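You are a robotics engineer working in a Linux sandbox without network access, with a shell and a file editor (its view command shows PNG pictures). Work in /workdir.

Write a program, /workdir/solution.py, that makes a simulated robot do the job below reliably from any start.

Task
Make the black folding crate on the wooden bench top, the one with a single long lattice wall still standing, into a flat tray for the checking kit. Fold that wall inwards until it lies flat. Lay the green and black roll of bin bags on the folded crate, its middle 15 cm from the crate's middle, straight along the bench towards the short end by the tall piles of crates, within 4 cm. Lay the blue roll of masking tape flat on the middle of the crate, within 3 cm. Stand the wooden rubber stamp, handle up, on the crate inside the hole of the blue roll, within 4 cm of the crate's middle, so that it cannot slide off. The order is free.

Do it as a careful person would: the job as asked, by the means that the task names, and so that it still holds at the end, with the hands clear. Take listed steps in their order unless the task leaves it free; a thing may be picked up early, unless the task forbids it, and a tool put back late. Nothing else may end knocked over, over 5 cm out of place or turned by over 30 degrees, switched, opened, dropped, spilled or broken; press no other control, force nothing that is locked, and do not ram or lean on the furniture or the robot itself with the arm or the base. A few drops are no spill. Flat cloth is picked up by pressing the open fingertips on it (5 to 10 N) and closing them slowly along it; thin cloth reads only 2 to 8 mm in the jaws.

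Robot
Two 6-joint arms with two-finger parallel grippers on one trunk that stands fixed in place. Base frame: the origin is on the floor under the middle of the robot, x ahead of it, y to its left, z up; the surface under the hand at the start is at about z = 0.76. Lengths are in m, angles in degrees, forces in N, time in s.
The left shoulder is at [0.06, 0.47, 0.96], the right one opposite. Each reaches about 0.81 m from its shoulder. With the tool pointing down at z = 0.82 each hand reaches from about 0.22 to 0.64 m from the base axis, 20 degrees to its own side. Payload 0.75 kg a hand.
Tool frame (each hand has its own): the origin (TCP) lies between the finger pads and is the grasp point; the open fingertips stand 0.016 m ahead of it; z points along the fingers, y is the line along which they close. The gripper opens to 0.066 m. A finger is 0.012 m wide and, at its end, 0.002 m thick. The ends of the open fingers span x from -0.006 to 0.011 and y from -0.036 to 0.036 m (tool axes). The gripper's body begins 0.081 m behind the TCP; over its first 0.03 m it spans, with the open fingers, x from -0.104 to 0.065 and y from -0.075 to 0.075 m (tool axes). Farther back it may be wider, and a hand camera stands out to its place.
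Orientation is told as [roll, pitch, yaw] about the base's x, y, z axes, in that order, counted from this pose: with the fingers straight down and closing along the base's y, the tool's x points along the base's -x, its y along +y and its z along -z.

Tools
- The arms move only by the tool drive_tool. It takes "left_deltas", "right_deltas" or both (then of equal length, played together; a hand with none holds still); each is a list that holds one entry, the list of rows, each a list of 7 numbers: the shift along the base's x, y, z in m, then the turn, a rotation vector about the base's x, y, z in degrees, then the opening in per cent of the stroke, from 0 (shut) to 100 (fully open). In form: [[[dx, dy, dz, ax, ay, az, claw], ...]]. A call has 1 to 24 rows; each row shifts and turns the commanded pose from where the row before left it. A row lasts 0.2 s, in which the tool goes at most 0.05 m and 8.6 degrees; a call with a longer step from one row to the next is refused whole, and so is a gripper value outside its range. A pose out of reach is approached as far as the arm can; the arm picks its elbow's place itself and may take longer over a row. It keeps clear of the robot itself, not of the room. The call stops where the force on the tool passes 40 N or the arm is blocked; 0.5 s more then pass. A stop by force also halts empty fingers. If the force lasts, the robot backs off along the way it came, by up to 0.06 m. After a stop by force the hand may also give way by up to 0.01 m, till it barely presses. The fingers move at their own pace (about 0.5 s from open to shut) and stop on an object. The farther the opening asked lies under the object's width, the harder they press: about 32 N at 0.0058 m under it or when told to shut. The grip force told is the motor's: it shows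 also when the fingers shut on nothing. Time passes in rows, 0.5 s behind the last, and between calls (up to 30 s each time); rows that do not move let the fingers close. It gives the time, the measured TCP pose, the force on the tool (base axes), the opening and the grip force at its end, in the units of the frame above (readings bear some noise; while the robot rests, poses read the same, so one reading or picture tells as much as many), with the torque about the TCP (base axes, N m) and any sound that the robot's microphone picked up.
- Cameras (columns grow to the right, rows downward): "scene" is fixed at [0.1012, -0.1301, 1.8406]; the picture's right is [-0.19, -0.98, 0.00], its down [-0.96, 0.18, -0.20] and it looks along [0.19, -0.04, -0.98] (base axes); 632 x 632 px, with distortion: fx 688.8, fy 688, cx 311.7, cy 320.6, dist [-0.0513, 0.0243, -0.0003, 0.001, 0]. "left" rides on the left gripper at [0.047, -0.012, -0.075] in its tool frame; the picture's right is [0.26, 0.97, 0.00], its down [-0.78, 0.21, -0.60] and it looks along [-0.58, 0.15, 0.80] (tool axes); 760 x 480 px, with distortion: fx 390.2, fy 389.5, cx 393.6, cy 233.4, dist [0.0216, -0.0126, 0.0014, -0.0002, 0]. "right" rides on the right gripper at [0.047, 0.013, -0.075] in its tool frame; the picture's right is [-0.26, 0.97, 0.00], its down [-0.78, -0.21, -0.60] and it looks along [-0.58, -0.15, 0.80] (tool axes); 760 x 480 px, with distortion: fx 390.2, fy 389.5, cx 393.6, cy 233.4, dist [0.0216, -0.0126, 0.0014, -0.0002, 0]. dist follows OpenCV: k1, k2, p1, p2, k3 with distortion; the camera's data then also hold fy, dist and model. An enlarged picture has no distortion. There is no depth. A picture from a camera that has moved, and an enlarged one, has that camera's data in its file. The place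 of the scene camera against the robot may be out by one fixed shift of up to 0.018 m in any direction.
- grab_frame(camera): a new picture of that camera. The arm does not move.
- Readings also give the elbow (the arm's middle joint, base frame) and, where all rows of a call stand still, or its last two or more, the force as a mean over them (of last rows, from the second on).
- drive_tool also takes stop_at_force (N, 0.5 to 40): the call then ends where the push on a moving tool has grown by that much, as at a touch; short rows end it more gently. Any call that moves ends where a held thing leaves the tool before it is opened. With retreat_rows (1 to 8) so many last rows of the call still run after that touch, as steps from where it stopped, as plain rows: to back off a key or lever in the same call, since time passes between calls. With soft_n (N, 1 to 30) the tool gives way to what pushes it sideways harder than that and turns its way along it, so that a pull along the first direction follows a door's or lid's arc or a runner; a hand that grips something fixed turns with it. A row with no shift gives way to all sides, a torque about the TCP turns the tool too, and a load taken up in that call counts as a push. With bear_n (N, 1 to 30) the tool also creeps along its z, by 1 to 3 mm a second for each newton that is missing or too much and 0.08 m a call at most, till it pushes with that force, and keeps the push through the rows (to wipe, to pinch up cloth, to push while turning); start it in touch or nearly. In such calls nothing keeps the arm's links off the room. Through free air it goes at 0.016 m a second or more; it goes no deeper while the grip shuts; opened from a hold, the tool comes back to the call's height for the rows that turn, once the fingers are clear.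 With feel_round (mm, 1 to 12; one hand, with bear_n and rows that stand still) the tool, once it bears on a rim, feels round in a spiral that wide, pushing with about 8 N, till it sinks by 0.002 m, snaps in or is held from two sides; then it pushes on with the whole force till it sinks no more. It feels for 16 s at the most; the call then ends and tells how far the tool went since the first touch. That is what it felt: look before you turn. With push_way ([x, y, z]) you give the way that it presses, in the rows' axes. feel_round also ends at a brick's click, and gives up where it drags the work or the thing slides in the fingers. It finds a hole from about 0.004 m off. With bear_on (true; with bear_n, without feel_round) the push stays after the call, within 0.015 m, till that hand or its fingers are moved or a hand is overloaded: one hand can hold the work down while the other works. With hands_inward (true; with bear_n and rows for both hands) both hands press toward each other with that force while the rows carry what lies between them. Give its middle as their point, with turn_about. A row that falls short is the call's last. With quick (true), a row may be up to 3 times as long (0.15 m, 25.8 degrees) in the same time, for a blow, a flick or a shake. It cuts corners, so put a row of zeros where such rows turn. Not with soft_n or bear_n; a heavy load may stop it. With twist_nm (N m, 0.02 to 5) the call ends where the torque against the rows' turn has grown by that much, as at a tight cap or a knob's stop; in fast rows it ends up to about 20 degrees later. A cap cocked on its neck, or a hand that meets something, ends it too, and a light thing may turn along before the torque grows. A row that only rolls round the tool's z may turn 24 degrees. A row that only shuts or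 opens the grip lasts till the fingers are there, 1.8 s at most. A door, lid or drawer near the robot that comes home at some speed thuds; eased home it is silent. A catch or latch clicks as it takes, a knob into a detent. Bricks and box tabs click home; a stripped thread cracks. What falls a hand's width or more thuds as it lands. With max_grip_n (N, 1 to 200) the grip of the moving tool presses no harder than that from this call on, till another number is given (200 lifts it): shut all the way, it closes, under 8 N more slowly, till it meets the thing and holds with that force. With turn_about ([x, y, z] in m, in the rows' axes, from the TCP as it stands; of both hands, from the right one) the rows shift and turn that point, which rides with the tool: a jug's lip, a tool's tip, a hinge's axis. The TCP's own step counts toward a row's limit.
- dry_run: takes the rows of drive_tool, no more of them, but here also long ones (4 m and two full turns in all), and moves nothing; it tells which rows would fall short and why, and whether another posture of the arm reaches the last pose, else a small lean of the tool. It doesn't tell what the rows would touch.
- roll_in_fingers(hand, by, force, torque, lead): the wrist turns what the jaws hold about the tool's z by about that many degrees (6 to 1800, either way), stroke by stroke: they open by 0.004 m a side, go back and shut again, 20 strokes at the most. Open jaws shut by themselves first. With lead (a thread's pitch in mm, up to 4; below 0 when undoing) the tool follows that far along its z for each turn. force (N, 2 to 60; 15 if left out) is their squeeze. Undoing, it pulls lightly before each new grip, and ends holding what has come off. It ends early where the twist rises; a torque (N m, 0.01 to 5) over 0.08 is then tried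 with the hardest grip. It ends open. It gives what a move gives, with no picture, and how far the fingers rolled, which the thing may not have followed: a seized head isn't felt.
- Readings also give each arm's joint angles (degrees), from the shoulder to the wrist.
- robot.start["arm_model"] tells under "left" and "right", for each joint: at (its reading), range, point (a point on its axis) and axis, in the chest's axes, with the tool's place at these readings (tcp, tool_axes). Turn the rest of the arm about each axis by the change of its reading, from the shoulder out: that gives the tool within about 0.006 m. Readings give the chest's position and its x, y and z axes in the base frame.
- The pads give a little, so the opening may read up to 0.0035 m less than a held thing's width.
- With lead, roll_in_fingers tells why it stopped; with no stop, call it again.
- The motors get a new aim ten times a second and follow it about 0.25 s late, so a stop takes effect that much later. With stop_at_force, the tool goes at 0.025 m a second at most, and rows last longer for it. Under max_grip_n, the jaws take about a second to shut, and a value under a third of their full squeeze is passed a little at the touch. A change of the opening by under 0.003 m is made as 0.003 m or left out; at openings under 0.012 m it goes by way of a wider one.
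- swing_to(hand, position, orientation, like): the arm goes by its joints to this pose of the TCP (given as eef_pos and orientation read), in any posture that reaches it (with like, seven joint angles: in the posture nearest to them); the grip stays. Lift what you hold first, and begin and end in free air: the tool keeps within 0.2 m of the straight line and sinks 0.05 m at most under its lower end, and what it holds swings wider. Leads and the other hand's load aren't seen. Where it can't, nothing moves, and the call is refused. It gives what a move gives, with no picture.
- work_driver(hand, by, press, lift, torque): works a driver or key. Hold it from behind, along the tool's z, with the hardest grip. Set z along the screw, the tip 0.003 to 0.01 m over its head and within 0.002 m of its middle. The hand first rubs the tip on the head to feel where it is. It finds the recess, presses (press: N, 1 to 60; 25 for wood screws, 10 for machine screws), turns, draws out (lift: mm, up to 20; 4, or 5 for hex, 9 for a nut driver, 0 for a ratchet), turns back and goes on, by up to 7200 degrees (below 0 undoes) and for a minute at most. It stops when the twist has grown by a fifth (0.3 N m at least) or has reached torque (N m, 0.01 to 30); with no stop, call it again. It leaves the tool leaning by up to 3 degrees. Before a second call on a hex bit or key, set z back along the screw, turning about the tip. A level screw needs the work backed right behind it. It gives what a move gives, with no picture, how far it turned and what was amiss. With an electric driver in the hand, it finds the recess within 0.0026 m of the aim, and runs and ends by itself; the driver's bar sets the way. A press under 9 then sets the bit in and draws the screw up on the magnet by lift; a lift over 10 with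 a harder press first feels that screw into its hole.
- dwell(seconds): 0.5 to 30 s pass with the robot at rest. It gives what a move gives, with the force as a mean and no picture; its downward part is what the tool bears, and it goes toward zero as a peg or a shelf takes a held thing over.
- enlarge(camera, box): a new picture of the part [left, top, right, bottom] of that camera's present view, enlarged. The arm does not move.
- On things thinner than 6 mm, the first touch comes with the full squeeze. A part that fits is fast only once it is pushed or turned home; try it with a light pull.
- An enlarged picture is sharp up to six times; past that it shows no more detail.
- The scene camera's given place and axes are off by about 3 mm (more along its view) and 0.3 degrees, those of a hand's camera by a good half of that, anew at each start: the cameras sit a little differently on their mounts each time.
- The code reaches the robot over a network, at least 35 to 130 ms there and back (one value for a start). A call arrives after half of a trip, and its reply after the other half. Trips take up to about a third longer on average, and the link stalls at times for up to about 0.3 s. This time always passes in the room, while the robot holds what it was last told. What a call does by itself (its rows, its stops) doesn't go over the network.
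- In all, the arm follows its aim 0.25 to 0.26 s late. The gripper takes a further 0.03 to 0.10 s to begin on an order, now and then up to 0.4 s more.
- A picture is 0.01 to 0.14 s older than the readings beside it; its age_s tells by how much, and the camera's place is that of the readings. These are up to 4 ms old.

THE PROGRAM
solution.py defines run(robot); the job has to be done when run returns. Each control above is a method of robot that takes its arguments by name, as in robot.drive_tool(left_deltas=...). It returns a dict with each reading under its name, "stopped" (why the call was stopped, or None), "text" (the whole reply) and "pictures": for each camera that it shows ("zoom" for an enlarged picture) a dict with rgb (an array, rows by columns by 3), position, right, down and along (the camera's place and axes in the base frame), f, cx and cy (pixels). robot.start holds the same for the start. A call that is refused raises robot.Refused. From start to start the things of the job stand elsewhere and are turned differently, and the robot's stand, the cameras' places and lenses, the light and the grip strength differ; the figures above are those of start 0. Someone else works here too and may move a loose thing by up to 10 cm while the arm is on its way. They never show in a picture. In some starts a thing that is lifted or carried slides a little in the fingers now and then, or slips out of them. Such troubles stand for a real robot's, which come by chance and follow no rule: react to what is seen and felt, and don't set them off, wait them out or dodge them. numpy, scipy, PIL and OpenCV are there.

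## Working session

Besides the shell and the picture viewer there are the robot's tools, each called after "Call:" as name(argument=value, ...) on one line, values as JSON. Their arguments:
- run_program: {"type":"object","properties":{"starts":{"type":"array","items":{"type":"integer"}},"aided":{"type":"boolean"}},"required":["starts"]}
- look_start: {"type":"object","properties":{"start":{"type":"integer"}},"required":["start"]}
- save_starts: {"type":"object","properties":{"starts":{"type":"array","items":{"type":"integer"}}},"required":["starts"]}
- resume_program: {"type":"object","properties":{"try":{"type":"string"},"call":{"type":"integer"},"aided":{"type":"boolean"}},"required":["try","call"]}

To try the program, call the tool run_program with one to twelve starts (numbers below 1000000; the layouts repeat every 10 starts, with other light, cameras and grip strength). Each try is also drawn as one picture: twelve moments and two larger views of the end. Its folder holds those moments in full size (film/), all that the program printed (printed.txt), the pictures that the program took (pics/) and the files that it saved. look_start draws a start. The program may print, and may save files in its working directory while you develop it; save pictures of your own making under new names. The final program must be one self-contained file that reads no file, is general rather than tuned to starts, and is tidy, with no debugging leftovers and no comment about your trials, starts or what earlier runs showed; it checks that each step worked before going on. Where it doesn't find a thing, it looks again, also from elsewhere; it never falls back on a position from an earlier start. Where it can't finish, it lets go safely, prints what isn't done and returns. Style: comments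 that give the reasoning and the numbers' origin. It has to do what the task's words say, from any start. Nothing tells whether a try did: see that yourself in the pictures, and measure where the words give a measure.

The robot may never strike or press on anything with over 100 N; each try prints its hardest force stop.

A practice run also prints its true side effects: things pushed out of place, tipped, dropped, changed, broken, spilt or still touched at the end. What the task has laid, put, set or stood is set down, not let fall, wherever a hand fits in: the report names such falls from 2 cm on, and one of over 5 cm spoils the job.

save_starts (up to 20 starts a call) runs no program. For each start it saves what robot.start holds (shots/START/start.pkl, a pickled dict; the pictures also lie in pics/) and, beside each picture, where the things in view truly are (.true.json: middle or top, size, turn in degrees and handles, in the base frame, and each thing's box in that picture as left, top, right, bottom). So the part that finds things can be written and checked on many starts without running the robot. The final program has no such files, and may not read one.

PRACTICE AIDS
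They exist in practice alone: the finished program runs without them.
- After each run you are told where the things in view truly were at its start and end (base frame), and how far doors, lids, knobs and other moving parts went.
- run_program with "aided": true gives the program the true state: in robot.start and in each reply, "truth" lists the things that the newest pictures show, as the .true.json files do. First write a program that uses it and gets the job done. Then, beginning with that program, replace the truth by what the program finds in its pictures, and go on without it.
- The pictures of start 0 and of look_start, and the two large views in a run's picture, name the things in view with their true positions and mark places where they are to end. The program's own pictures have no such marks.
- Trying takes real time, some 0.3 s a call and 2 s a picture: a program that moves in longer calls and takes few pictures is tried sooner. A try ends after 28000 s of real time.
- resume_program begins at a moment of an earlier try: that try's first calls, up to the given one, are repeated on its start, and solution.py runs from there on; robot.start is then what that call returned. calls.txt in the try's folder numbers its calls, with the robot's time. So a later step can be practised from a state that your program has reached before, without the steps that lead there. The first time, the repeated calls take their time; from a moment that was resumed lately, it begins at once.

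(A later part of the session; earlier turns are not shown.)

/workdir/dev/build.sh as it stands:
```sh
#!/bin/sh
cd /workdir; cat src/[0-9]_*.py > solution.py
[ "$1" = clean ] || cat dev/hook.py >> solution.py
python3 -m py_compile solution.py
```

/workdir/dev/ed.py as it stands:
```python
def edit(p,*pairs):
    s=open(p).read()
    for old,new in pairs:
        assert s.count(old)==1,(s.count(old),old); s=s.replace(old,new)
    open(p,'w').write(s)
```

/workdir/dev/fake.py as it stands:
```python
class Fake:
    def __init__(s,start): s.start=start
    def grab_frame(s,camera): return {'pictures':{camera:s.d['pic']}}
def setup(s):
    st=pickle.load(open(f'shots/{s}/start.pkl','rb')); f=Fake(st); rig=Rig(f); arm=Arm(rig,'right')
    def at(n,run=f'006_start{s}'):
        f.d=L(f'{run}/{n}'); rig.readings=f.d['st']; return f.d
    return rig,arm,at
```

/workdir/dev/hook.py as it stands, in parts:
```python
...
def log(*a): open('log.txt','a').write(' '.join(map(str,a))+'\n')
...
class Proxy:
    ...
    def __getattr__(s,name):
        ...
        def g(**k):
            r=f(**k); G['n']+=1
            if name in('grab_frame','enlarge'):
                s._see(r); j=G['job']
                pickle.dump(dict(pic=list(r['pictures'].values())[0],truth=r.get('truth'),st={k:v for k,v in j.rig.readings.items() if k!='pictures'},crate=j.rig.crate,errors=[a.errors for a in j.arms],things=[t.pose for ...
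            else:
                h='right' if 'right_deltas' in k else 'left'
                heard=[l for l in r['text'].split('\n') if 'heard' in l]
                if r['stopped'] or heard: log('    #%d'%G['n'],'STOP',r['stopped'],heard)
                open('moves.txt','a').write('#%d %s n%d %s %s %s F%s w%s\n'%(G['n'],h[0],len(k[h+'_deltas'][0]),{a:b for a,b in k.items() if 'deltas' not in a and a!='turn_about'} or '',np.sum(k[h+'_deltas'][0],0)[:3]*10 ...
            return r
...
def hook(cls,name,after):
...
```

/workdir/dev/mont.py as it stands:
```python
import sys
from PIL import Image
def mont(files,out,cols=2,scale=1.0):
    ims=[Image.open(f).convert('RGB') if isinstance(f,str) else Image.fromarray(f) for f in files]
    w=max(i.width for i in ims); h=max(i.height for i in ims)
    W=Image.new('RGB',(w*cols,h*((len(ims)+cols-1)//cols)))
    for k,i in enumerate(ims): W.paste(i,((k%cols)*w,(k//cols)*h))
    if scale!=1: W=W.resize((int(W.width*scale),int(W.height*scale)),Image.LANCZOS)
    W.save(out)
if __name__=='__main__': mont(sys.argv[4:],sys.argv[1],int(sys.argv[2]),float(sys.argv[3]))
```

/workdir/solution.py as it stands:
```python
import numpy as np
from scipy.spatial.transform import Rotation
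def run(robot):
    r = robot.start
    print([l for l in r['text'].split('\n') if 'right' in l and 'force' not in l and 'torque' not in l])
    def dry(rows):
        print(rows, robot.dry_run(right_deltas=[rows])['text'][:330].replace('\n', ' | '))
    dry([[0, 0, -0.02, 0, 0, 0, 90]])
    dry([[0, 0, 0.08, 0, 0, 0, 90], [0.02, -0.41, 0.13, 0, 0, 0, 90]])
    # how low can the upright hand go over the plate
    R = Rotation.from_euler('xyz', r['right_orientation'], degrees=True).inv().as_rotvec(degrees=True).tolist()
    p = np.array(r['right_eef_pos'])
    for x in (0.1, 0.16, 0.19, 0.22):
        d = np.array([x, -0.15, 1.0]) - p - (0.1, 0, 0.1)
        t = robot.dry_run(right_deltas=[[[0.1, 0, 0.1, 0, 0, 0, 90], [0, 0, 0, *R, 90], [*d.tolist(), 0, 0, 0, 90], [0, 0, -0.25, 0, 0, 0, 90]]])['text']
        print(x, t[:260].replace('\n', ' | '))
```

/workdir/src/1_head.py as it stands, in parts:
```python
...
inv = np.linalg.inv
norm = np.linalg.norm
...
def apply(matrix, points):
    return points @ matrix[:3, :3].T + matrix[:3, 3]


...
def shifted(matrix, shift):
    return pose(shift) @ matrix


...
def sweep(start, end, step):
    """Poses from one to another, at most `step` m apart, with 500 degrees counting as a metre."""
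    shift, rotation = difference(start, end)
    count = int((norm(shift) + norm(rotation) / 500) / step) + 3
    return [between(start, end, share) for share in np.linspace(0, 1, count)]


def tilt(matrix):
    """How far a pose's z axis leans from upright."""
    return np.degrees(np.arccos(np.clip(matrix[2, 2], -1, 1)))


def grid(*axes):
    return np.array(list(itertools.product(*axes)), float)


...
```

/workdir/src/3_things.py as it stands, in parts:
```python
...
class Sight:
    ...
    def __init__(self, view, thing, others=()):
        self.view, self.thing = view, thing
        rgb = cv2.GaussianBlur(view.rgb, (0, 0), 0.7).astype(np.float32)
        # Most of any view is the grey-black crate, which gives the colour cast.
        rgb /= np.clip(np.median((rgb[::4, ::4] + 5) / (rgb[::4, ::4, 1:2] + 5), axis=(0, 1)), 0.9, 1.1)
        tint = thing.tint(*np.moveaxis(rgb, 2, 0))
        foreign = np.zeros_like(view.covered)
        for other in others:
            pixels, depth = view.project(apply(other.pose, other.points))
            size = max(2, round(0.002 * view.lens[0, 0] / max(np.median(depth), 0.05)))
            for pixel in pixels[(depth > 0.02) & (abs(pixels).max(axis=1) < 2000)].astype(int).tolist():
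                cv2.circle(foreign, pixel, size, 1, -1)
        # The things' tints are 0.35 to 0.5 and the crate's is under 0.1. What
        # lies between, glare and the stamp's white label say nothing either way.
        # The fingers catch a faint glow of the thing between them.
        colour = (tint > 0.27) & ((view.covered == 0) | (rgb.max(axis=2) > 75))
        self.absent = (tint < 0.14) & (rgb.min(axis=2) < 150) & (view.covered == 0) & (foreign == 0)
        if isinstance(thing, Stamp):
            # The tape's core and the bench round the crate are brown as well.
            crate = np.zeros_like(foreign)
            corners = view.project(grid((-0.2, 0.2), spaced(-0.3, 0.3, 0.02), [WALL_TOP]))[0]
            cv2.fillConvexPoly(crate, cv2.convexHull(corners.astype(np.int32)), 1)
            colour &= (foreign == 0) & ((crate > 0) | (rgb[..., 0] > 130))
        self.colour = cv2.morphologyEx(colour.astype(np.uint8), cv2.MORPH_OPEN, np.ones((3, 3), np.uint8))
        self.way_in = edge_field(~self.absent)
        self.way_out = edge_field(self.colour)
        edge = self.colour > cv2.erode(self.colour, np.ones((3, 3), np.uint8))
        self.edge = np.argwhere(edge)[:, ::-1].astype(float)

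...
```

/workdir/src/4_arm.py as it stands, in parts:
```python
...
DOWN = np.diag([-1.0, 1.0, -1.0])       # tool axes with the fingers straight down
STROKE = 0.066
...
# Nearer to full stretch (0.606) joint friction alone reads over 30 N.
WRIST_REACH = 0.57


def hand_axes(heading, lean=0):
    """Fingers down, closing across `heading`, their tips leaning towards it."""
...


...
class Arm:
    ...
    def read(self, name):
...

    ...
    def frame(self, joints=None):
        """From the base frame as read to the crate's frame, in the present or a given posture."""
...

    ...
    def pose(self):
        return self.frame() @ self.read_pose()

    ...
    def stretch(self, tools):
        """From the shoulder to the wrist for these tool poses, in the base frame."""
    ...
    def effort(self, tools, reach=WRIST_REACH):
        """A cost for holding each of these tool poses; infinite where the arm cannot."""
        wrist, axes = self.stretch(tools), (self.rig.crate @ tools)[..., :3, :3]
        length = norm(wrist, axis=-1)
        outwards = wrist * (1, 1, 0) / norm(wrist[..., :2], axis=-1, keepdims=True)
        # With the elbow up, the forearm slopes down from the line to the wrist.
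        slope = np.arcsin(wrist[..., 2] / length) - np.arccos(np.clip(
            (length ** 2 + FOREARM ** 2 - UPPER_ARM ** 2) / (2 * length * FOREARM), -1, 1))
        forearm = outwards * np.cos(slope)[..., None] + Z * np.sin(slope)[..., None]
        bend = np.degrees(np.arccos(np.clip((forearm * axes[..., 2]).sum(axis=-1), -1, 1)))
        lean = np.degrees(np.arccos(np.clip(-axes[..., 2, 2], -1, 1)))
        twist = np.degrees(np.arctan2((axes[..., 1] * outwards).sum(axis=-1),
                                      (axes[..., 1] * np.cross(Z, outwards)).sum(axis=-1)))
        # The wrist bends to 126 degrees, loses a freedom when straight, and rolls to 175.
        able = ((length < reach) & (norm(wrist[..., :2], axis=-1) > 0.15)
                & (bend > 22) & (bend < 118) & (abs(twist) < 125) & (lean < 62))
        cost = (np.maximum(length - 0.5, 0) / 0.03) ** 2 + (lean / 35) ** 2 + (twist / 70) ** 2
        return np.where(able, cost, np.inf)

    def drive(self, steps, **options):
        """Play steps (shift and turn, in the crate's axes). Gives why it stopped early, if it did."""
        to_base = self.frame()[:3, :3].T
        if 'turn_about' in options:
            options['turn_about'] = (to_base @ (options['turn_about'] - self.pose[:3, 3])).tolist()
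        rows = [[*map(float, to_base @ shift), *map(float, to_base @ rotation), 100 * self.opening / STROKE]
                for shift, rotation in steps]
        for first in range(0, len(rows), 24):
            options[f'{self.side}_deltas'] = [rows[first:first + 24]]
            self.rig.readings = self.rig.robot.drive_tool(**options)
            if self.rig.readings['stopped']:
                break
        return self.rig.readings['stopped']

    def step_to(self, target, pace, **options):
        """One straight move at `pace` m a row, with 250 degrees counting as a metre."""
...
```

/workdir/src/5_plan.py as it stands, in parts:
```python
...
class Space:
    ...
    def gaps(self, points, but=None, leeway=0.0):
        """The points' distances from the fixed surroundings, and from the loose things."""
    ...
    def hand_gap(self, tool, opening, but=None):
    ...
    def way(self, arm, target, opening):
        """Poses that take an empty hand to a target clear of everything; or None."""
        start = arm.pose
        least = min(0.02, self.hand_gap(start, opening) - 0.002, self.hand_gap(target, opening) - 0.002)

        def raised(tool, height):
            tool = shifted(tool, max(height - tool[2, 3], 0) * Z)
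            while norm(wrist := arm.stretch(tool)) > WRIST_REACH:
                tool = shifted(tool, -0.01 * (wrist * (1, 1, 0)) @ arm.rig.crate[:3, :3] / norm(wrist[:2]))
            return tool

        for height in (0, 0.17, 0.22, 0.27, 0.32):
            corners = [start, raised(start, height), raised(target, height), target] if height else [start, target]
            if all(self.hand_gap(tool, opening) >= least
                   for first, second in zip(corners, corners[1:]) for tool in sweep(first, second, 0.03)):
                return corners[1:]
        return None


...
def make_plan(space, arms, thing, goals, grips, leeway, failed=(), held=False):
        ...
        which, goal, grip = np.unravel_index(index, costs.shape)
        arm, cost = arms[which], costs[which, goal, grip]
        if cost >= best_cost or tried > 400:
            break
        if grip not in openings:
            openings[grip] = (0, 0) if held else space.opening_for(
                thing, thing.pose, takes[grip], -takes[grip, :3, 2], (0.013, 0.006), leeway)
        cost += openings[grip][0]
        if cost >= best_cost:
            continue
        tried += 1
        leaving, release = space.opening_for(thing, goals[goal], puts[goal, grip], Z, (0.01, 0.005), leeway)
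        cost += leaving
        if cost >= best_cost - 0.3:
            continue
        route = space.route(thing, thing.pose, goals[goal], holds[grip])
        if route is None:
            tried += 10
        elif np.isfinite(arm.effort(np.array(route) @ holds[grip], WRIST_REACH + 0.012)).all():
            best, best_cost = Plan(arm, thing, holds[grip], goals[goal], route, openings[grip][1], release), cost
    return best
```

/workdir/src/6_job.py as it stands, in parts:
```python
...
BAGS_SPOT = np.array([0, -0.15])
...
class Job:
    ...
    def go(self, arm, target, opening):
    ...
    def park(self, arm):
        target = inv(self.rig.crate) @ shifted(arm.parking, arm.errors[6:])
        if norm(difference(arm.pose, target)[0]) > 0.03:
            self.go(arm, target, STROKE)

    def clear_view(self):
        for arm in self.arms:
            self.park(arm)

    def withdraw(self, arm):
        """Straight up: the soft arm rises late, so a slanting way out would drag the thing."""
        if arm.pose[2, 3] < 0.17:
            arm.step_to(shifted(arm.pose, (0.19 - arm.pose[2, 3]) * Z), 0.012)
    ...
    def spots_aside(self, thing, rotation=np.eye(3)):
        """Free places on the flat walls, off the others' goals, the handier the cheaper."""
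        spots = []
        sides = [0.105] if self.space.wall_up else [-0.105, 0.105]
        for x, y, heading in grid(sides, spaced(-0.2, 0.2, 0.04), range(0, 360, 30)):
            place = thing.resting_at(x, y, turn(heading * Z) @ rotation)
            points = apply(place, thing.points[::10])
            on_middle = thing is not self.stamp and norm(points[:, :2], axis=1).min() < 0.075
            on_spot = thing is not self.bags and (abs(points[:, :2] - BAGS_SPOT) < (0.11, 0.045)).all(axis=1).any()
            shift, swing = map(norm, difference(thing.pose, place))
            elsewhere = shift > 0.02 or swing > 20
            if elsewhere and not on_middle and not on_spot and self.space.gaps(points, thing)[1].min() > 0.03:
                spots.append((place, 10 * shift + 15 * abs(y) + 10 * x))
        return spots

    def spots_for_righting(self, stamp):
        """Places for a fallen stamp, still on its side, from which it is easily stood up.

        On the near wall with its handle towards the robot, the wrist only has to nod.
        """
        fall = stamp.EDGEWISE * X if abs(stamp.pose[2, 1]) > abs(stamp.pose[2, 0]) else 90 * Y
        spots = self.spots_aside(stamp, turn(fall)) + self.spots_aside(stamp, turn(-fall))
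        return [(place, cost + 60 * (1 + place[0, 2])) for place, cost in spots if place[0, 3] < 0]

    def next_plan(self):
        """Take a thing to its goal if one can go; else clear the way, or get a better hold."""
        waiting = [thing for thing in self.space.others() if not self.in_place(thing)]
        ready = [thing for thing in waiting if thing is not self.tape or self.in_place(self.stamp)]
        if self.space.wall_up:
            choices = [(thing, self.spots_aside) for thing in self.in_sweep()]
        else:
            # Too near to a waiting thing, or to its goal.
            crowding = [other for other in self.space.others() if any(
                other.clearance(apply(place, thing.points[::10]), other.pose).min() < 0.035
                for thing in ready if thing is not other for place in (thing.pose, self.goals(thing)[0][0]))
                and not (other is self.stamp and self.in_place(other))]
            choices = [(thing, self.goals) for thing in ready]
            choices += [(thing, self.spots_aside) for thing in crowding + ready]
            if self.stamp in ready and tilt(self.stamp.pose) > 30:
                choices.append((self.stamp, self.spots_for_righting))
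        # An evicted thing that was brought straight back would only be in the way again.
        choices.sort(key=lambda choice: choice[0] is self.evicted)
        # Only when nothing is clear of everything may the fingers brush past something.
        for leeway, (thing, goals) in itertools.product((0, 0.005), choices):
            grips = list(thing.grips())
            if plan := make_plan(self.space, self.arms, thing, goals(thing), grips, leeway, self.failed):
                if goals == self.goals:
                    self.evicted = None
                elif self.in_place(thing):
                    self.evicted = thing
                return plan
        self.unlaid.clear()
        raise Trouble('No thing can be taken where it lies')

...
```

Call:
resume_program(try="027_start102", call=329)

```text
start 102: the program ran to its end; ended at 546 s after 6 calls; force stops 0; side effects: stamp tipped; picture: runs/028_start102/film.png
truly, at the start (base frame, m): side flap middle [0.206, -0.18, 0.858], turned to 90.0 degrees (shut 0.0, open 90.0); roll of bin bags middle [0.511, -0.361, 0.829], turned 0.0 degrees; folding crate middle [0.391, -0.18, 0.782], turned -90.0 degrees; masking tape middle [0.496, -0.03, 0.814], turned -90.0 degrees; rubber stamp middle [0.511, -0.18, 0.841], turned -90.0 degrees; release bar middle [0.391, -0.038, 0.779], slid to -0.0 (shut 0.0, open 0.007); end flap middle [0.391, 0.023, 0.777], turned to -0.0 degrees (shut 0.0, open 90.0); release bar middle [0.392, -0.322, 0.779], slid to -0.0 (shut 0.0, open 0.007); end flap middle [0.392, -0.384, 0.777], turned to -0.0 degrees (shut 0.0, open 90.0); side flap middle [0.496, -0.18, 0.794], turned to -0.0 degrees (shut 0.0, open 90.0); red tape scrap middle [0.512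, 0.172, 0.765], its own corners [[0.539, 0.2, 0.774], [0.476, 0.154, 0.76], [0.485, 0.141, 0.76], [0.546, 0.193, 0.761]], 97% lying open; clamshell lid middle [0.73, 0.06, 1.026], turned to 180.0 degrees (shut 0.0, open 180.0); clamshell lid middle [0.73, 0.06, 1.031], turned to 180.0 degrees (shut 0.0, open 180.0); clamshell lid middle [0.73, 0.06, 1.02], turned to 180.0 degrees (shut 0.0, open 180.0); clamshell lid middle [0.73, 0.06, 1.037], turned to 180.0 degrees (shut 0.0, open 180.0); clamshell lid middle [0.73, 0.06, 1.043], turned to 180.0 degrees (shut 0.0, open 180.0)
truly, at the end (base frame, m): side flap middle [0.286, -0.179, 0.794], turned to -0.0 degrees (shut 0.0, open 90.0); roll of bin bags middle [0.397, -0.331, 0.829], turned 0.0 degrees; folding crate middle [0.391, -0.179, 0.782], turned -90.0 degrees; masking tape middle [0.261, -0.055, 0.814], turned -153.0 degrees; rubber stamp middle [0.289, -0.172, 0.825], turned 179.0 degrees; release bar middle [0.391, -0.037, 0.779], slid to -0.0 (shut 0.0, open 0.007); end flap middle [0.391, 0.024, 0.777], turned to -0.0 degrees (shut 0.0, open 90.0); side flap middle [0.496, -0.179, 0.794], turned to -0.0 degrees (shut 0.0, open 90.0); end flap middle [0.391, -0.383, 0.777], turned to -0.0 degrees (shut 0.0, open 90.0); marker pen middle [0.35, 0.5, 0.769], turned 0.0 degrees; scrap tub middle [0.3, 0.815, 0.825], turned -88.0 degrees
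truly, parts that move: side flap turns from 0 (shut) to 90 (open) degrees: 90 at the start, 90 to 90 on the way, 90 at the end; release bar slides from 0 (shut) to 7 (open) mm: -0 at the start, -0 to -0 on the way, -0 at the end; end flap turns from 0 (shut) to 90 (open) degrees: -0 at the start, -0 to -0 on the way, -0 at the end; end flap turns from 0 (shut) to 90 (open) degrees: -0 at the start, -0 to -0 on the way, -0 at the end; side flap turns from 0 (shut) to 90 (open) degrees: -0 at the start, -0 to -0 on the way, -0 at the end; clamshell lid turns from 0 (shut) to 180 (open) degrees: 180 at the start, 180 to 180 on the way, 180 at the end; clamshell lid turns from 0 (shut) to 180 (open) degrees: 180 at the start, 180 to 180 on the way, 180 at the end; clamshell lid turns from 0 (shut) to 180 (open) degrees: 180 at the start, 180 to 180 on the way, 180 at the end
['right_eef_pos: [0.2281, -0.1555, 0.8762]', 'right_orientation: [2.2, 58.7, -172.9]', 'right_gripper_width: 0.0581', 'right_joint angles: [90.4, 15.8, 0.0, 131.5, -75.0, 62.0, -39.0]', 'right_elbow: [0.059, -0.3309, 1.232]', "right hand out of reach, approached as far as the arm can: row 1 (row 1: the arm would meet the robot's body; short by 0.02 m and 2.0 degrees)", "right joints allow a turn about the tool's z of: [210.0, -130.0]"]
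[[0, 0, -0.02, 0, 0, 0, 90]] right hand would fall short: row 1 (row 1: the arm would meet the robot's body; short by 0.019 m and 0.0 degrees; no clear posture reaches the last pose from here; it does with the tool turned by [-6.0, 10.0, -9.0] degrees about the base axes)
[[0, 0, 0.08, 0, 0, 0, 90], [0.02, -0.41, 0.13, 0, 0, 0, 90]] right hand would fall short: row 2 (row 2: the arm can't take that pose from this posture; short by 0.119 m and 0.0 degrees; another posture of the arm reaches the last pose)
0.1 right hand would fall short: row 2, 3, 4 (row 2: joint 6 at its end (1 is at the shoulder); short by 0.002 m and 108.0 degrees; no clear posture reaches the last pose from here)
0.16 right hand would fall short: row 2, 3, 4 (row 2: joint 6 at its end (1 is at the shoulder); short by 0.002 m and 108.0 degrees; no clear posture reaches the last pose from here)
0.19 right hand would fall short: row 2, 3, 4 (row 2: joint 6 at its end (1 is at the shoulder); short by 0.002 m and 108.0 degrees; no clear posture reaches the last pose from here; it does with the tool turned by [0.0, 30.0, 0.0] degrees about the base axes)
0.22 right hand would fall short: row 2, 3, 4 (row 2: joint 6 at its end (1 is at the shoulder); short by 0.002 m and 108.0 degrees; no clear posture reaches the last pose from here; it does with the tool turned by [0.0, 15.0, 0.0] degrees about the base axes)
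```

```bash
cd /workdir && python - <<'E'
exec(open('dev/data.py').read())
T=pose([0.2281,-0.1555,0.8762],Rotation.from_euler('xyz',[2.2,58.7,-172.9],degrees=True).as_matrix()@DOWN)
P=apply(T,HAND_BODY); k=np.argsort(P[:,2])[:3]; print(P[k].round(3),HAND_BODY[k].round(3))
print(np.round(T[:3,2],2))
E
grep -n "effort(" src/*.py
```

```text
[[ 0.1 -0.1  0.8]
 [ 0.1 -0.2  0.8]
 [ 0.1 -0.2  0.8]] [[-0.1 -0.  -0.1]
 [-0.1 -0.  -0.1]
 [-0.1  0.  -0.1]]
[ 0.8  0.1 -0.5]
src/4_arm.py:160:    def effort(self, tools, reach=WRIST_REACH):
src/5_plan.py:135:    costs = np.array([(0 if held else arm.effort(takes)) + arm.effort(puts) + grip_costs + 5 * (not arm.sightings)
src/5_plan.py:157:        elif np.isfinite(arm.effort(np.array(route) @ holds[grip], WRIST_REACH + 0.012)).all():
src/6_job.py:105:        return tools[np.isfinite(arm.effort(tools, 0.55))]
src/6_job.py:114:        for tool in tools[np.argsort(norm(local - aim, axis=1) + 0.005 * arm.effort(tools))]:
```

```bash
cd /workdir && python - <<'E'
exec(open('dev/ed.py').read())
edit('src/3_things.py',
('''            colour &= (foreign == 0) & ((crate > 0) | (rgb[..., 0] > 130))
''','''            colour &= (foreign == 0) & ((crate > 0) | (rgb[..., 0] > 130))
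            # A fallen stamp's dark red rubber may hide its wood.
            self.absent &= rgb[..., 0] < 1.7 * rgb[..., 1] + 10
'''))
edit('src/4_arm.py',
('''WRIST_REACH = 0.57
''','''WRIST_REACH = 0.57
# The arms stand on a plate, from which the robot keeps its hands: up to this x and z.
OWN_PLATE = 0.185, 0.835
'''),
('''    def effort(self, tools, reach=WRIST_REACH):
        """A cost for holding each of these tool poses; infinite where the arm cannot."""
''','''    def effort(self, tools, reach=WRIST_REACH, spare=0):
        """A cost for holding each of these tool poses; infinite where the arm cannot.

        The limits leave the joints a margin, of which `spare` degrees may be used.
        """
'''),
('''        able = ((length < reach) & (norm(wrist[..., :2], axis=-1) > 0.15)
                & (bend > 22) & (bend < 118) & (abs(twist) < 125) & (lean < 62))
''','''        able = ((length < reach) & (norm(wrist[..., :2], axis=-1) > 0.15) & (lean < 62 + spare)
                & (bend > 22 - spare) & (bend < 118 + spare) & (abs(twist) < 125 + 4 * spare))
        for corner in grid((-0.104, 0.065), (-0.025, 0.025), [-0.081], [1]):
            x, _, z, _ = np.moveaxis(self.rig.crate @ tools @ corner, -1, 0)
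            able &= (x > OWN_PLATE[0]) | (z > OWN_PLATE[1])
'''),
('''    def drive(self, steps, **options):
''','''    def can_follow(self, corners, reach=WRIST_REACH + 0.025):
        """Whether the joints allow the straight moves from each of these poses to the next."""
        return np.isfinite(self.effort(np.array(path_through(corners)), reach, spare=7)).all()

    def swing(self, target):
        """Go to a pose by the joints, into the easy posture that the arm began in."""
        target = inv(self.frame(np.array(self.model['at']))) @ target
        orientation = Rotation.from_matrix(target[:3, :3] @ DOWN).as_euler('xyz', degrees=True)
        self.rig.readings = self.rig.robot.swing_to(hand=self.side, position=target[:3, 3].tolist(),
                                                    orientation=orientation.tolist(), like=self.model['at'])

    def drive(self, steps, **options):
'''))
edit('src/1_head.py',
('''def tilt(matrix):
''','''def path_through(corners):
    return [place for first, second in zip(corners, corners[1:]) for place in sweep(first, second, 0.03)]


def tilt(matrix):
'''))
edit('src/5_plan.py',
('''        for height in (0, 0.17, 0.22, 0.27, 0.32):
            corners = [start, raised(start, height), raised(target, height), target] if height else [start, target]
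            if all(self.hand_gap(tool, opening) >= least
                   for first, second in zip(corners, corners[1:]) for tool in sweep(first, second, 0.03)):
                return corners[1:]
        return None
''','''        # The shortest turn may run a joint to its end; by way of an untwisted wrist it does not.
        x, y, _ = arm.stretch(start) + arm.stretch(target)
        easy = pose((start[:3, 3] + target[:3, 3]) / 2, hand_axes(np.degrees(np.arctan2(y, x))))
        ways = [[start, target]] + [[start, *(raised(tool, height) for tool in tools), target]
                                    for tools in ((start, target), (start, easy, target))
                                    for height in (0.17, 0.22, 0.27, 0.32)]
        for corners in sorted(ways, key=lambda corners: not arm.can_follow(corners)):
            if all(self.hand_gap(tool, opening) >= least for tool in path_through(corners)):
                return corners[1:]
        return None
'''),
('''        if cost >= best_cost:
            continue
        tried += 1
''','''        if cost >= best_cost:
            continue
        tried += 1
        if not arm.can_follow([shifted(tool, 0.02 * Z) for tool in (takes[grip], puts[goal, grip])]):
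            continue
'''),
('''        elif np.isfinite(arm.effort(np.array(route) @ holds[grip], WRIST_REACH + 0.012)).all():
''','''        elif arm.can_follow(np.array(route) @ holds[grip], WRIST_REACH + 0.012):
'''))
edit('src/6_job.py',
('''            self.go(arm, target, STROKE)
''','''            try:
                self.go(arm, target, STROKE)
            except Trouble:
                # Straight moves are stuck. A swing may sink by 5 cm, so it begins well up.
                arm.step_to(shifted(arm.pose, max(0.27 - arm.pose[2, 3], 0) * Z), 0.012)
                if arm.pose[2, 3] < 0.22:
                    raise
                arm.swing(target)
'''),
('''norm(points[:, :2], axis=1).min() < 0.075
            on_spot = thing is not self.bags and (abs(points[:, :2] - BAGS_SPOT) < (0.11, 0.045)).all(axis=1).any()
''','''norm(points[:, :2], axis=1).min() < 0.075
            on_spot = thing is not self.bags and (abs(points[:, :2] - BAGS_SPOT) < (0.13, 0.06)).all(axis=1).any()
'''),
('''            elsewhere = shift > 0.02 or swing > 20
''','''            elsewhere = shift > 0.02 or (swing > 20 and thing is not self.tape)
'''),
("self.space.gaps(points, thing)[1].min() > 0.03:\n                spots","self.space.gaps(points, thing)[1].min() > 0.04:\n                spots"),
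("other.pose).min() < 0.035\n","other.pose).min() < 0.032\n"))
E
(timeout 1500 python dev/t8.py 12 gapedge gaplying lying gaplean moved tapetilt tapeover wedged offring rolled bagsgap > /tmp/t8.txt 2>&1; true); cut -c1-260 /tmp/t8.txt
```

```text
Still running in the background as job /tmp/bash_jobs.1000/f650a07e65eb (pid 6968).
```

```bash
cut -c1-260 /tmp/t8.txt; cat /tmp/bash_jobs.1000/f650a07e65eb/stderr | tail
```

```text
gapedge solved 9 / 12 moves [3, 4, 8, 3, 3, 8, 8, 4, 4, 3, 3, 4] max cpu 27
    gapedge 2 stamp (-3 50 31|-108 6 -4) stamp:r(-105 0 65|-82 -82 60) stamp:r(-105 -40 65|-82 -82 60) stamp:r(-105 0 65|-82 -82 60) stamp:r(-105 -40 65|-82 -82 60) stamp:r(-105 0 65|-82 -82 60) stamp:r(-105 -40 65|-82 -82 60) stamp:r(-105 0 65|-82 -82 6
    gapedge 5 stamp (5 10 31|-108 3 -2) stamp:r(-105 0 65|-82 -82 60) stamp:r(-105 -40 65|-82 -82 60) stamp:r(-105 0 65|-82 -82 60) stamp:r(-105 -40 65|-82 -82 60) stamp:r(-105 0 65|-82 -82 60) stamp:r(-105 -40 65|-82 -82 60) stamp:r(-105 0 65|-82 -82 60
    gapedge 6 stamp (-3 -22 31|108 -2 -1) stamp:r(-105 160 65|82 -82 -60) stamp:r(-105 200 65|82 -82 -60) stamp:r(-105 160 65|82 -82 -60) stamp:r(-105 200 65|82 -82 -60) stamp:r(-105 160 65|82 -82 -60) stamp:r(-105 200 65|82 -82 -60) stamp:r(-105 160 65|
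gaplying solved 12 / 12 moves [3, 3, 2, 2, 3, 4, 4, 3, 3, 2, 3, 3] max cpu 25
lying solved 12 / 12 moves [2, 3, 3, 2, 3, 2, 2, 3, 3, 3, 3, 4] max cpu 14
gaplean solved 12 / 12 moves [2, 2, 2, 2, 2, 2, 2, 2, 2, 2, 2, 2] max cpu 7
moved solved 12 / 12 moves [1, 2, 1, 2, 1, 1, 2, 2, 1, 1, 2, 3] max cpu 14
tapetilt solved 12 / 12 moves [1, 1, 1, 1, 1, 1, 1, 1, 1, 1, 1, 1] max cpu 12
tapeover solved 12 / 12 moves [3, 3, 3, 3, 3, 3, 3, 3, 3, 3, 3, 3] max cpu 20
wedged solved 12 / 12 moves [1, 1, 1, 1, 1, 1, 1, 1, 1, 1, 1, 1] max cpu 12
offring solved 12 / 12 moves [1, 1, 1, 1, 1, 1, 1, 1, 1, 1, 1, 1] max cpu 12
rolled solved 12 / 12 moves [3, 3, 3, 3, 3, 3, 3, 3, 3, 3, 3, 3] max cpu 49
bagsgap solved 12 / 12 moves [3, 3, 3, 3, 3, 3, 3, 3, 3, 3, 3, 3] max cpu 9
```

```bash
cd /workdir && python - <<'E'
exec(open('dev/ed.py').read())
edit('src/6_job.py',
('''        On the near wall with its handle towards the robot, the wrist only has to nod.
''','''        With its handle towards the robot the wrist only has to nod, for which
        the hand needs 0.125 m of room before the robot's own plate.
'''),
('''        return [(place, cost + 60 * (1 + place[0, 2])) for place, cost in spots if place[0, 3] < 0]
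''','''        return [(place, cost + 60 * (1 + place[0, 2])) for place, cost in spots
                if (self.rig.crate @ place)[0, 3] > OWN_PLATE[0] + 0.125]
'''))
E
timeout 570 python dev/t8.py 20 gapedge gaplying lying 2>&1 | cut -c1-260; sh dev/build.sh
```

```text
gapedge solved 20 / 20 moves [3, 4, 3, 3, 3, 4, 4, 4, 4, 4, 3, 4, 3, 3, 3, 4, 3, 4, 4, 3] max cpu 16
gaplying solved 20 / 20 moves [3, 3, 2, 2, 3, 3, 3, 3, 3, 2, 3, 3, 2, 3, 3, 3, 3, 3, 3, 3] max cpu 17
lying solved 20 / 20 moves [2, 3, 3, 2, 3, 2, 2, 3, 3, 3, 3, 4, 4, 2, 4, 2, 2, 2, 2, 3] max cpu 24
```

Call:
resume_program(try="027_start102", call=336, aided=true)

```text
start 102: the program crashed; ended at 564 s after 11 calls; force stops 0; side effects: stamp tipped; picture: runs/029_start102/film.png
truly, at the start (base frame, m): side flap middle [0.206, -0.18, 0.858], turned to 90.0 degrees (shut 0.0, open 90.0); roll of bin bags middle [0.511, -0.361, 0.829], turned 0.0 degrees; folding crate middle [0.391, -0.18, 0.782], turned -90.0 degrees; masking tape middle [0.496, -0.03, 0.814], turned -90.0 degrees; rubber stamp middle [0.511, -0.18, 0.841], turned -90.0 degrees; release bar middle [0.391, -0.038, 0.779], slid to -0.0 (shut 0.0, open 0.007); end flap middle [0.391, 0.023, 0.777], turned to -0.0 degrees (shut 0.0, open 90.0); release bar middle [0.392, -0.322, 0.779], slid to -0.0 (shut 0.0, open 0.007); end flap middle [0.392, -0.384, 0.777], turned to -0.0 degrees (shut 0.0, open 90.0); side flap middle [0.496, -0.18, 0.794], turned to -0.0 degrees (shut 0.0, open 90.0); red tape scrap middle [0.512, 0.172, 0.765], its own corners [[0.539, 0.2, 0.774], [0.476, 0.154, 0.76], [0.485, 0.141, 0.76], [0.546, 0.193, 0.761]], 97% lying open; clamshell lid middle [0.73, 0.06, 1.026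], turned to 180.0 degrees (shut 0.0, open 180.0); clamshell lid middle [0.73, 0.06, 1.031], turned to 180.0 degrees (shut 0.0, open 180.0); clamshell lid middle [0.73, 0.06, 1.02], turned to 180.0 degrees (shut 0.0, open 180.0); clamshell lid middle [0.73, 0.06, 1.037], turned to 180.0 degrees (shut 0.0, open 180.0); clamshell lid middle [0.73, 0.06, 1.043], turned to 180.0 degrees (shut 0.0, open 180.0)
truly, at the end (base frame, m): side flap middle [0.286, -0.179, 0.794], turned to -0.0 degrees (shut 0.0, open 90.0); roll of bin bags middle [0.397, -0.331, 0.829], turned 0.0 degrees; folding crate middle [0.391, -0.179, 0.782], turned -90.0 degrees; masking tape middle [0.261, -0.055, 0.814], turned -153.0 degrees; rubber stamp middle [0.289, -0.172, 0.825], turned 179.0 degrees; marker pen middle [0.35, 0.5, 0.769], turned 0.0 degrees; scrap tub middle [0.3, 0.815, 0.825], turned -88.0 degrees; end flap middle [0.391, -0.383, 0.777], turned to -0.0 degrees (shut 0.0, open 90.0)
truly, parts that move: side flap turns from 0 (shut) to 90 (open) degrees: 90 at the start, 90 to 90 on the way, 90 at the end; release bar slides from 0 (shut) to 7 (open) mm: -0 at the start, -0 to -0 on the way, -0 at the end; end flap turns from 0 (shut) to 90 (open) degrees: -0 at the start, -0 to -0 on the way, -0 at the end; end flap turns from 0 (shut) to 90 (open) degrees: -0 at the start, -0 to -0 on the way, -0 at the end; side flap turns from 0 (shut) to 90 (open) degrees: -0 at the start, -0 to -0 on the way, -0 at the end; clamshell lid turns from 0 (shut) to 180 (open) degrees: 180 at the start, 180 to 180 on the way, 180 at the end; clamshell lid turns from 0 (shut) to 180 (open) degrees: 180 at the start, 180 to 180 on the way, 180 at the end; clamshell lid turns from 0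 (shut) to 180 (open) degrees: 180 at the start, 180 to 180 on the way, 180 at the end
Traceback (most recent call last):
  File "solution.py", line 1156, in park
    self.go(arm, target, STROKE)
    ~~~~~~~^^^^^^^^^^^^^^^^^^^^^
  File "solution.py", line 1150, in go
    arm.move(corner, within=0.008)
    ~~~~~~~~^^^^^^^^^^^^^^^^^^^^^^
  File "solution.py", line 816, in move
    raise Trouble(f'The {self.side} hand stays {miss:.3f} m from its aim')
<run_path>.Trouble: The right hand stays 0.287 m from its aim

During handling of the above exception, another exception occurred:

Traceback (most recent call last):
  File "solution.py", line 1582, in run
    try: _run(Proxy(robot))
         ~~~~^^^^^^^^^^^^^^
  File "solution.py", line 1483, in run
    done = any(attempt(job.advance) for _ in range(24))
  File "solution.py", line 1483, in <genexpr>
    done = any(attempt(job.advance) for _ in range(24))
               ~~~~~~~^^^^^^^^^^^^^
  File "solution.py", line 1475, in attempt
    return step()
  File "solution.py", line 1448, in advance
    self.survey()
    ~~~~~~~~~~~^^
  File "solution.py", line 1532, in g
    try: r=f(*a,**k)
           ~^^^^^^^^
  File "solution.py", line 1053, in survey
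    self.clear_view()
    ~~~~~~~~~~~~~~~^^
  File "solution.py", line 1166, in clear_view
    self.park(arm)
    ~~~~~~~~~^^^^^
  File "solution.py", line 1162, in park
    arm.swing(target)
    ~~~~~~~~~^^^^^^^^
  File "solution.py", line 777, in swing
    self.rig.readings = self.rig.robot.swing_to(hand=self.side, position=target[:3, 3].tolist(),
                        ~~~~~~~~~~~~~~~~~~~~~~~^^^^^^^^^^^^^^^^^^^^^^^^^^^^^^^^^^^^^^^^^^^^^^^^^
  File "solution.py", line 1524, in g
    open('moves.txt','a').write('#%d %s n%d %s %s %s F%s w%s\n'%(G['n'],h[0],len(k[h+'_deltas'][0]),{a:b for a,b in k.items() if 'deltas' not in a and a!='turn_about'} or '',np.sum(k[h+'_deltas'][0],0)[:3]*1000,np.array(r[h+'_eef_pos'])*1000,r[h+'_wrist_force'],r[h+'_gripper_width']))
                                                                                 ~^^^^^^^^^^^^^
KeyError: 'left_deltas'
```

```bash
cd /workdir && python - <<'E'
exec(open('dev/ed.py').read())
edit('dev/hook.py',("            else:\n                h='right'","            elif name=='swing_to': log('  #%d SWING'%G['n'],r['stopped'],r[k['hand']+'_joint angles'],r[k['hand']+'_eef_pos'])\n            else:\n                h='right'"))
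edit('src/4_arm.py',
('''        """Go to a pose by the joints, into the easy posture that the arm began in."""
        target = inv(self.frame(np.array(self.model['at']))) @ target
''','''        """Go to a pose by the joints: the elbow up, the wrist bent down and untwisted."""
        target = inv(self.frame()) @ self.pose @ inv(self.pose) @ target
'''),
("target = inv(self.frame()) @ self.pose @ inv(self.pose) @ target","target = shifted(self.rig.crate @ target, -self.errors[6:])"),
("like=self.model['at'])","like=[0, 0, 0, 90, 0, 90, 0])"))
E
sed -n '/def swing/,/def drive/p' src/4_arm.py; sh dev/build.sh
```

```text
    def swing(self, target):
        """Go to a pose by the joints: the elbow up, the wrist bent down and untwisted."""
        target = shifted(self.rig.crate @ target, -self.errors[6:])
        orientation = Rotation.from_matrix(target[:3, :3] @ DOWN).as_euler('xyz', degrees=True)
        self.rig.readings = self.rig.robot.swing_to(hand=self.side, position=target[:3, 3].tolist(),
                                                    orientation=orientation.tolist(), like=[0, 0, 0, 90, 0, 90, 0])

    def drive(self, steps, **options):
```

Call:
resume_program(try="027_start102", call=336, aided=true)

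```text
start 102: the program ran to its end; ended at 1645 s after 457 calls; force stops 0; side effects: stamp tipped; picture: runs/030_start102/film.png
truly, at the start (base frame, m): side flap middle [0.206, -0.18, 0.858], turned to 90.0 degrees (shut 0.0, open 90.0); roll of bin bags middle [0.511, -0.361, 0.829], turned 0.0 degrees; folding crate middle [0.391, -0.18, 0.782], turned -90.0 degrees; masking tape middle [0.496, -0.03, 0.814], turned -90.0 degrees; rubber stamp middle [0.511, -0.18, 0.841], turned -90.0 degrees; release bar middle [0.391, -0.038, 0.779], slid to -0.0 (shut 0.0, open 0.007); end flap middle [0.391, 0.023, 0.777], turned to -0.0 degrees (shut 0.0, open 90.0); release bar middle [0.392, -0.322, 0.779], slid to -0.0 (shut 0.0, open 0.007); end flap middle [0.392, -0.384, 0.777], turned to -0.0 degrees (shut 0.0, open 90.0); side flap middle [0.496, -0.18, 0.794], turned to -0.0 degrees (shut 0.0, open 90.0); red tape scrap middle [0.512, 0.172, 0.765], its own corners [[0.539, 0.2, 0.774], [0.476, 0.154, 0.76], [0.485, 0.141, 0.76], [0.546, 0.193, 0.761]], 97% lying open; clamshell lid middle [0.73, 0.06, 1.026], turned to 180.0 degrees (shut 0.0, open 180.0); clamshell lid middle [0.73, 0.06, 1.031], turned to 180.0 degrees (shut 0.0, open 180.0); clamshell lid middle [0.73, 0.06, 1.02], turned to 180.0 degrees (shut 0.0, open 180.0); clamshell lid middle [0.73, 0.06, 1.037], turned to 180.0 degrees (shut 0.0, open 180.0); clamshell lid middle [0.73, 0.06, 1.043], turned to 180.0 degrees (shut 0.0, open 180.0)
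truly, at the end (base frame, m): side flap middle [0.286, -0.179, 0.794], turned to -0.0 degrees (shut 0.0, open 90.0); roll of bin bags middle [0.397, -0.331, 0.829], turned 0.0 degrees; folding crate middle [0.391, -0.179, 0.782], turned -90.0 degrees; masking tape middle [0.261, -0.055, 0.814], turned -153.0 degrees; rubber stamp middle [0.289, -0.172, 0.825], turned 179.0 degrees; marker pen middle [0.35, 0.5, 0.769], turned 0.0 degrees; scrap tub middle [0.3, 0.815, 0.825], turned -88.0 degrees; end flap middle [0.391, -0.383, 0.777], turned to -0.0 degrees (shut 0.0, open 90.0)
truly, parts that move: side flap turns from 0 (shut) to 90 (open) degrees: 90 at the start, 90 to 90 on the way, 90 at the end; release bar slides from 0 (shut) to 7 (open) mm: -0 at the start, -0 to -0 on the way, -0 at the end; end flap turns from 0 (shut) to 90 (open) degrees: -0 at the start, -0 to -0 on the way, -0 at the end; end flap turns from 0 (shut) to 90 (open) degrees: -0 at the start, -0 to -0 on the way, -0 at the end; side flap turns from 0 (shut) to 90 (open) degrees: -0 at the start, -0 to -0 on the way, -0 at the end; clamshell lid turns from 0 (shut) to 180 (open) degrees: 180 at the start, 180 to 180 on the way, 180 at the end; clamshell lid turns from 0 (shut) to 180 (open) degrees: 180 at the start, 180 to 180 on the way, 180 at the end; clamshell lid turns from 0 (shut) to 180 (open) degrees: 180 at the start, 180 to 180 on the way, 180 at the end
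The right hand stays 0.044 m from its aim.
The right hand stays 0.022 m from its aim.
The right hand stays 0.024 m from its aim.
The right hand stays 0.031 m from its aim.
The right hand stays 0.012 m from its aim.
The right hand stays 0.023 m from its aim.
The right hand stays 0.048 m from its aim.
The right hand stays 0.025 m from its aim.
The right hand stays 0.024 m from its aim.
The right hand stays 0.026 m from its aim.
The right hand stays 0.026 m from its aim.
The right hand stays 0.025 m from its aim.
The right hand stays 0.026 m from its aim.
The right hand stays 0.025 m from its aim.
The right hand stays 0.027 m from its aim.
The right hand stays 0.023 m from its aim.
The right hand stays 0.025 m from its aim.
The right hand stays 0.022 m from its aim.
The right hand stays 0.025 m from its aim.
Not done: placing the rubber stamp, placing the masking tape
```

```bash
cd /workdir && grep -v "back_off done" runs/030_start102/log.txt | grep -vE "^    (roll|masking)" | cut -c1-260 | head -48; head -60 runs/030_start102/steps.txt | tail -32 | tr '\n' ';'
```

```text
  #8 SWING None [-26.3, -25.8, 0.0, 112.0, -0.1, 94.2, -27.0] [0.258, -0.5684, 1.0759]
#10 t=564 survey cpu 5 crate (391 -170 765|-0 0 -0) wall_up False moved [0. 0. 0.] -0.0
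    rubber stamp (-97 6 89|49 -42 -85) 0.01 true(-102 7 65|yaw 179 tilt 107) 
  #13 slots (-5 5 247|2 4 -43) [83] [0.6] [-0.9 -0.4 -0.5  5.  -0.4  1.1] [-0.4  0.9  0.5]
  #16 slots (-98 54 240|0 -0 0) [83, 98] [0.6 0.8] [-1.7 -1.2  0.3  4.9 -0.2  0.3] [-1.5  9.7 -1.9]
  #19 slots (3 1 292|0 0 40) [83, 98, 86] [1.2 0.8 1.1] [-1.4 -0.2  1.   4.7 -1.9  0.6] [-2.8  6.1  8.6]
  #22 slots (-99 -251 242|0 -0 100) [83, 98, 86, 95] [1.2 0.8 1.4 1.1] [-1.5 -0.1  0.4  4.9 -1.3  0.5] [-1.9  5.8  7.3]
  #27 slots (-151 -49 199|-0 -0 40) [83, 98, 86, 95, 91] [1.2 0.8 1.4 1.1 0.8] [-1.6 -0.   0.3  4.9 -1.3  0.5] [-2.5  5.7  7. ]
#27 t=600 survey cpu 11 crate (391 -170 765|-0 0 -0) wall_up False moved [0. 0. 0.] -0.0
    rubber stamp (-102 7 67|76 -76 -61) 0.09 true(-102 7 65|yaw 179 tilt 107) 
  plan cpu 0.4 rubber stamp None
  plan cpu 0.6 rubber stamp ('right', 'take', '(-121 6 64|-1 -40 3)', 'd 0.313', 'goal', '(-105 0 81|-0 -0 -90)', 'put', '(-105 0 100|0 60 -0)', 'open 58 52', ['(-102 7 92|76 -76 -61)', '(-103 5 92|62 -61 -71)', '(-103 5 108|62 -61 -71)', '(-105 0 108|-0 -0 -9
    #29 rest (-107 8 66|78 -80 -63) 0.00 true(-102 7 65|yaw 179 tilt 107)
    #31 rest (-105 8 66|78 -81 -63) 0.00 true(-102 7 65|yaw 179 tilt 107)
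    #33 rest (-101 6 71|101 -91 -58) 0.10 true(-102 7 65|yaw 179 tilt 107)
  #39 TROUBLE in take The right hand stays 0.044 m from its aim
  #45 slots (-152 -55 194|-1 1 40) [83, 98, 86, 95, 91, 93] [1.2 0.8 1.5 1.1 0.7 0.6] [-1.5 -0.   0.3  4.9 -1.3  0.5] [-2.4  5.7  7.1]
#45 t=654 survey cpu 15 crate (391 -170 765|-0 0 -0) wall_up False moved [0. 0. 0.] -0.0
    rubber stamp (-102 7 67|76 -78 -60) 0.09 true(-102 7 65|yaw 179 tilt 107) 
  plan cpu 0.5 rubber stamp None
  plan cpu 1.1 rubber stamp ('right', 'take', '(-126 6 69|-2 -42 3)', 'd 0.315', 'goal', '(-105 0 81|-0 -0 -90)', 'put', '(-98 -0 104|0 60 -0)', 'open 58 52', ['(-102 7 92|76 -78 -60)', '(-102 6 92|62 -63 -70)', '(-102 6 108|62 -63 -70)', '(-105 0 108|-0 -0 -9
    #47 rest (-106 7 66|78 -81 -63) 0.00 true(-102 7 65|yaw 179 tilt 107)
    #49 rest (-105 8 66|79 -82 -63) 0.00 true(-102 7 65|yaw 179 tilt 107)
    #53 rest (-101 7 68|89 -89 -57) 0.03 true(-102 7 65|yaw 179 tilt 107)
  #59 TROUBLE in take The right hand stays 0.022 m from its aim
  #66 slots (-149 -48 199|-0 -0 40) [83, 98, 86, 95, 91, 93, 87] [1.3 0.8 1.5 1.1 0.7 0.6 0.6] [-1.5 -0.1  0.3  4.9 -1.2  0.5] [-2.3  5.6  6.7]
#66 t=705 survey cpu 13 crate (391 -170 765|-0 0 -0) wall_up False moved [0. 0. 0.] -0.0
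    rubber stamp (-102 7 67|76 -77 -61) 0.10 true(-102 7 65|yaw 179 tilt 107) 
  plan cpu 0.5 rubber stamp None
  plan cpu 0.6 rubber stamp ('right', 'take', '(-121 6 64|-2 -41 2)', 'd 0.315', 'goal', '(-105 0 81|-0 -0 -90)', 'put', '(-105 0 100|0 60 -0)', 'open 58 52', ['(-102 7 92|76 -77 -61)', '(-103 5 92|62 -62 -71)', '(-103 5 108|62 -62 -71)', '(-105 0 108|-0 -0 -9
    #68 rest (-106 8 66|77 -81 -63) 0.00 true(-102 7 65|yaw 179 tilt 107)
    #70 rest (-105 8 66|79 -81 -63) 0.00 true(-102 7 65|yaw 179 tilt 107)
    #72 rest (-100 7 68|89 -89 -57) 0.03 true(-102 7 65|yaw 179 tilt 107)
  #78 TROUBLE in take The right hand stays 0.024 m from its aim
  #85 slots (-150 -48 200|-0 -0 40) [83, 98, 86, 95, 91, 93, 87, 89] [1.3 0.8 1.5 1.  0.7 0.6 0.6 0.7] [-1.5 -0.1  0.2  4.9 -1.2  0.5] [-2.3  5.6  6.5]
#85 t=751 survey cpu 15 crate (391 -170 765|-0 0 -0) wall_up False moved [0. 0. 0.] -0.0
    rubber stamp (-102 7 67|77 -76 -61) 0.08 true(-102 7 65|yaw 179 tilt 107) 
  plan cpu 0.5 rubber stamp None
  plan cpu 0.7 rubber stamp ('right', 'take', '(-121 6 64|-0 -41 3)', 'd 0.310', 'goal', '(-105 0 81|-0 -0 -90)', 'put', '(-105 0 100|0 60 -0)', 'open 58 52', ['(-102 7 92|77 -76 -61)', '(-103 5 92|63 -61 -71)', '(-103 5 108|63 -61 -71)', '(-105 0 108|-0 -0 -9
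    #87 rest (-106 7 66|78 -80 -63) 0.00 true(-102 7 65|yaw 179 tilt 107)
    #89 rest (-104 8 66|79 -81 -63) 0.00 true(-102 7 65|yaw 179 tilt 107)
    #91 rest (-101 7 69|92 -91 -56) 0.04 true(-102 7 65|yaw 179 tilt 107)
  #97 TROUBLE in take The right hand stays 0.031 m from its aim
#101 t=795 survey cpu 6 crate (391 -170 765|-0 0 -0) wall_up False moved [0. 0. 0.] -0.0
    rubber stamp (-97 6 91|43 -36 -87) 0.00 true(-102 7 65|yaw 179 tilt 107) 
  #105 slots (-0 -0 238|0 0 -40) [90] [0.5] [-0.9 -0.4 -0.4  5.  -0.4  1.1] [-0.1  0.9  0.3]
  #108 slots (-99 51 239|-0 0 0) [90, 102] [0.7 0.6] [-1.7 -1.4  0.4  4.8 -0.2  0.2] [-1.3 10.1 -3. ]
  #111 slots (3 -0 292|0 -0 40) [90, 102, 86] [1.  0.6 0.9] [-1.8 -0.4  1.4  4.7 -2.2  0.3] [-3.7  8.2  9.6]
42 r 14 322 0.6 -1.4 5.5 0.2;44 r 369 200 -1.7 -5.1 -5.8 1.2;46 r 117 105 0.5 -1.8 -0.4 0.6;48 r 33 104 -0.7 -1.0 0.5 0.7;50 r 53 67 -0.2 3.6 2.0 0.5;51 r 4 67 1.2 3.7 1.5 0.8;52 r 4 67 0.6 1.6 0.1 0.3;54 r 5 64 -2.9 1.2 1.9 10.8;55 r 4 64 -3.3 0.5 1.3 10.8;56 r 4 64 -3.4 0.1 1.0 10.8;57 r 4 64 -3.2 -0.1 0.9 10.8;58 r 3 64 -3.3 -0.5 0.7 10.8;59 r 3 64 -3.4 -0.7 0.5 10.8;60 r 125 190 -1.4 -2.4 -13.4 1.8;61 r 425 322 1.8 6.4 10.2 2.1;62 r 12 322 1.0 -1.2 6.2 0.4;64 r 369 200 -2.6 -7.0 -4.5 1.1;65 r 9 200 0.5 2.0 -0.9 0.4;67 r 120 100 0.4 -2.0 1.7 0.5;69 r 33 98 -2.0 -0.5 -1.0 0.5;71 r 53 61 1.2 1.4 1.3 0.2;73 r 5 60 -3.7 3.1 2.1 11.8;74 r 5 60 -3.6 3.4 2.0 11.8;75 r 5 60 -3.5 3.5 1.9 11.8;76 r 5 60 -3.5 3.6 1.8 11.8;77 r 5 60 -3.4 3.6 1.8 11.9;78 r 5 60 -3.4 3.6 1.7 11.9;79 r 128 190 -0.5 -1.0 -13.1 2.0;80 r 430 322 2.2 3.9 14.1 2.6;81 r 15 322 0.8 -2.9 6.4 0.7;83 r 371 200 -5.0 -4.9 -8.6 1.0;84 r 11 200 -0.5 1.9 -0.3 0.3;
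```

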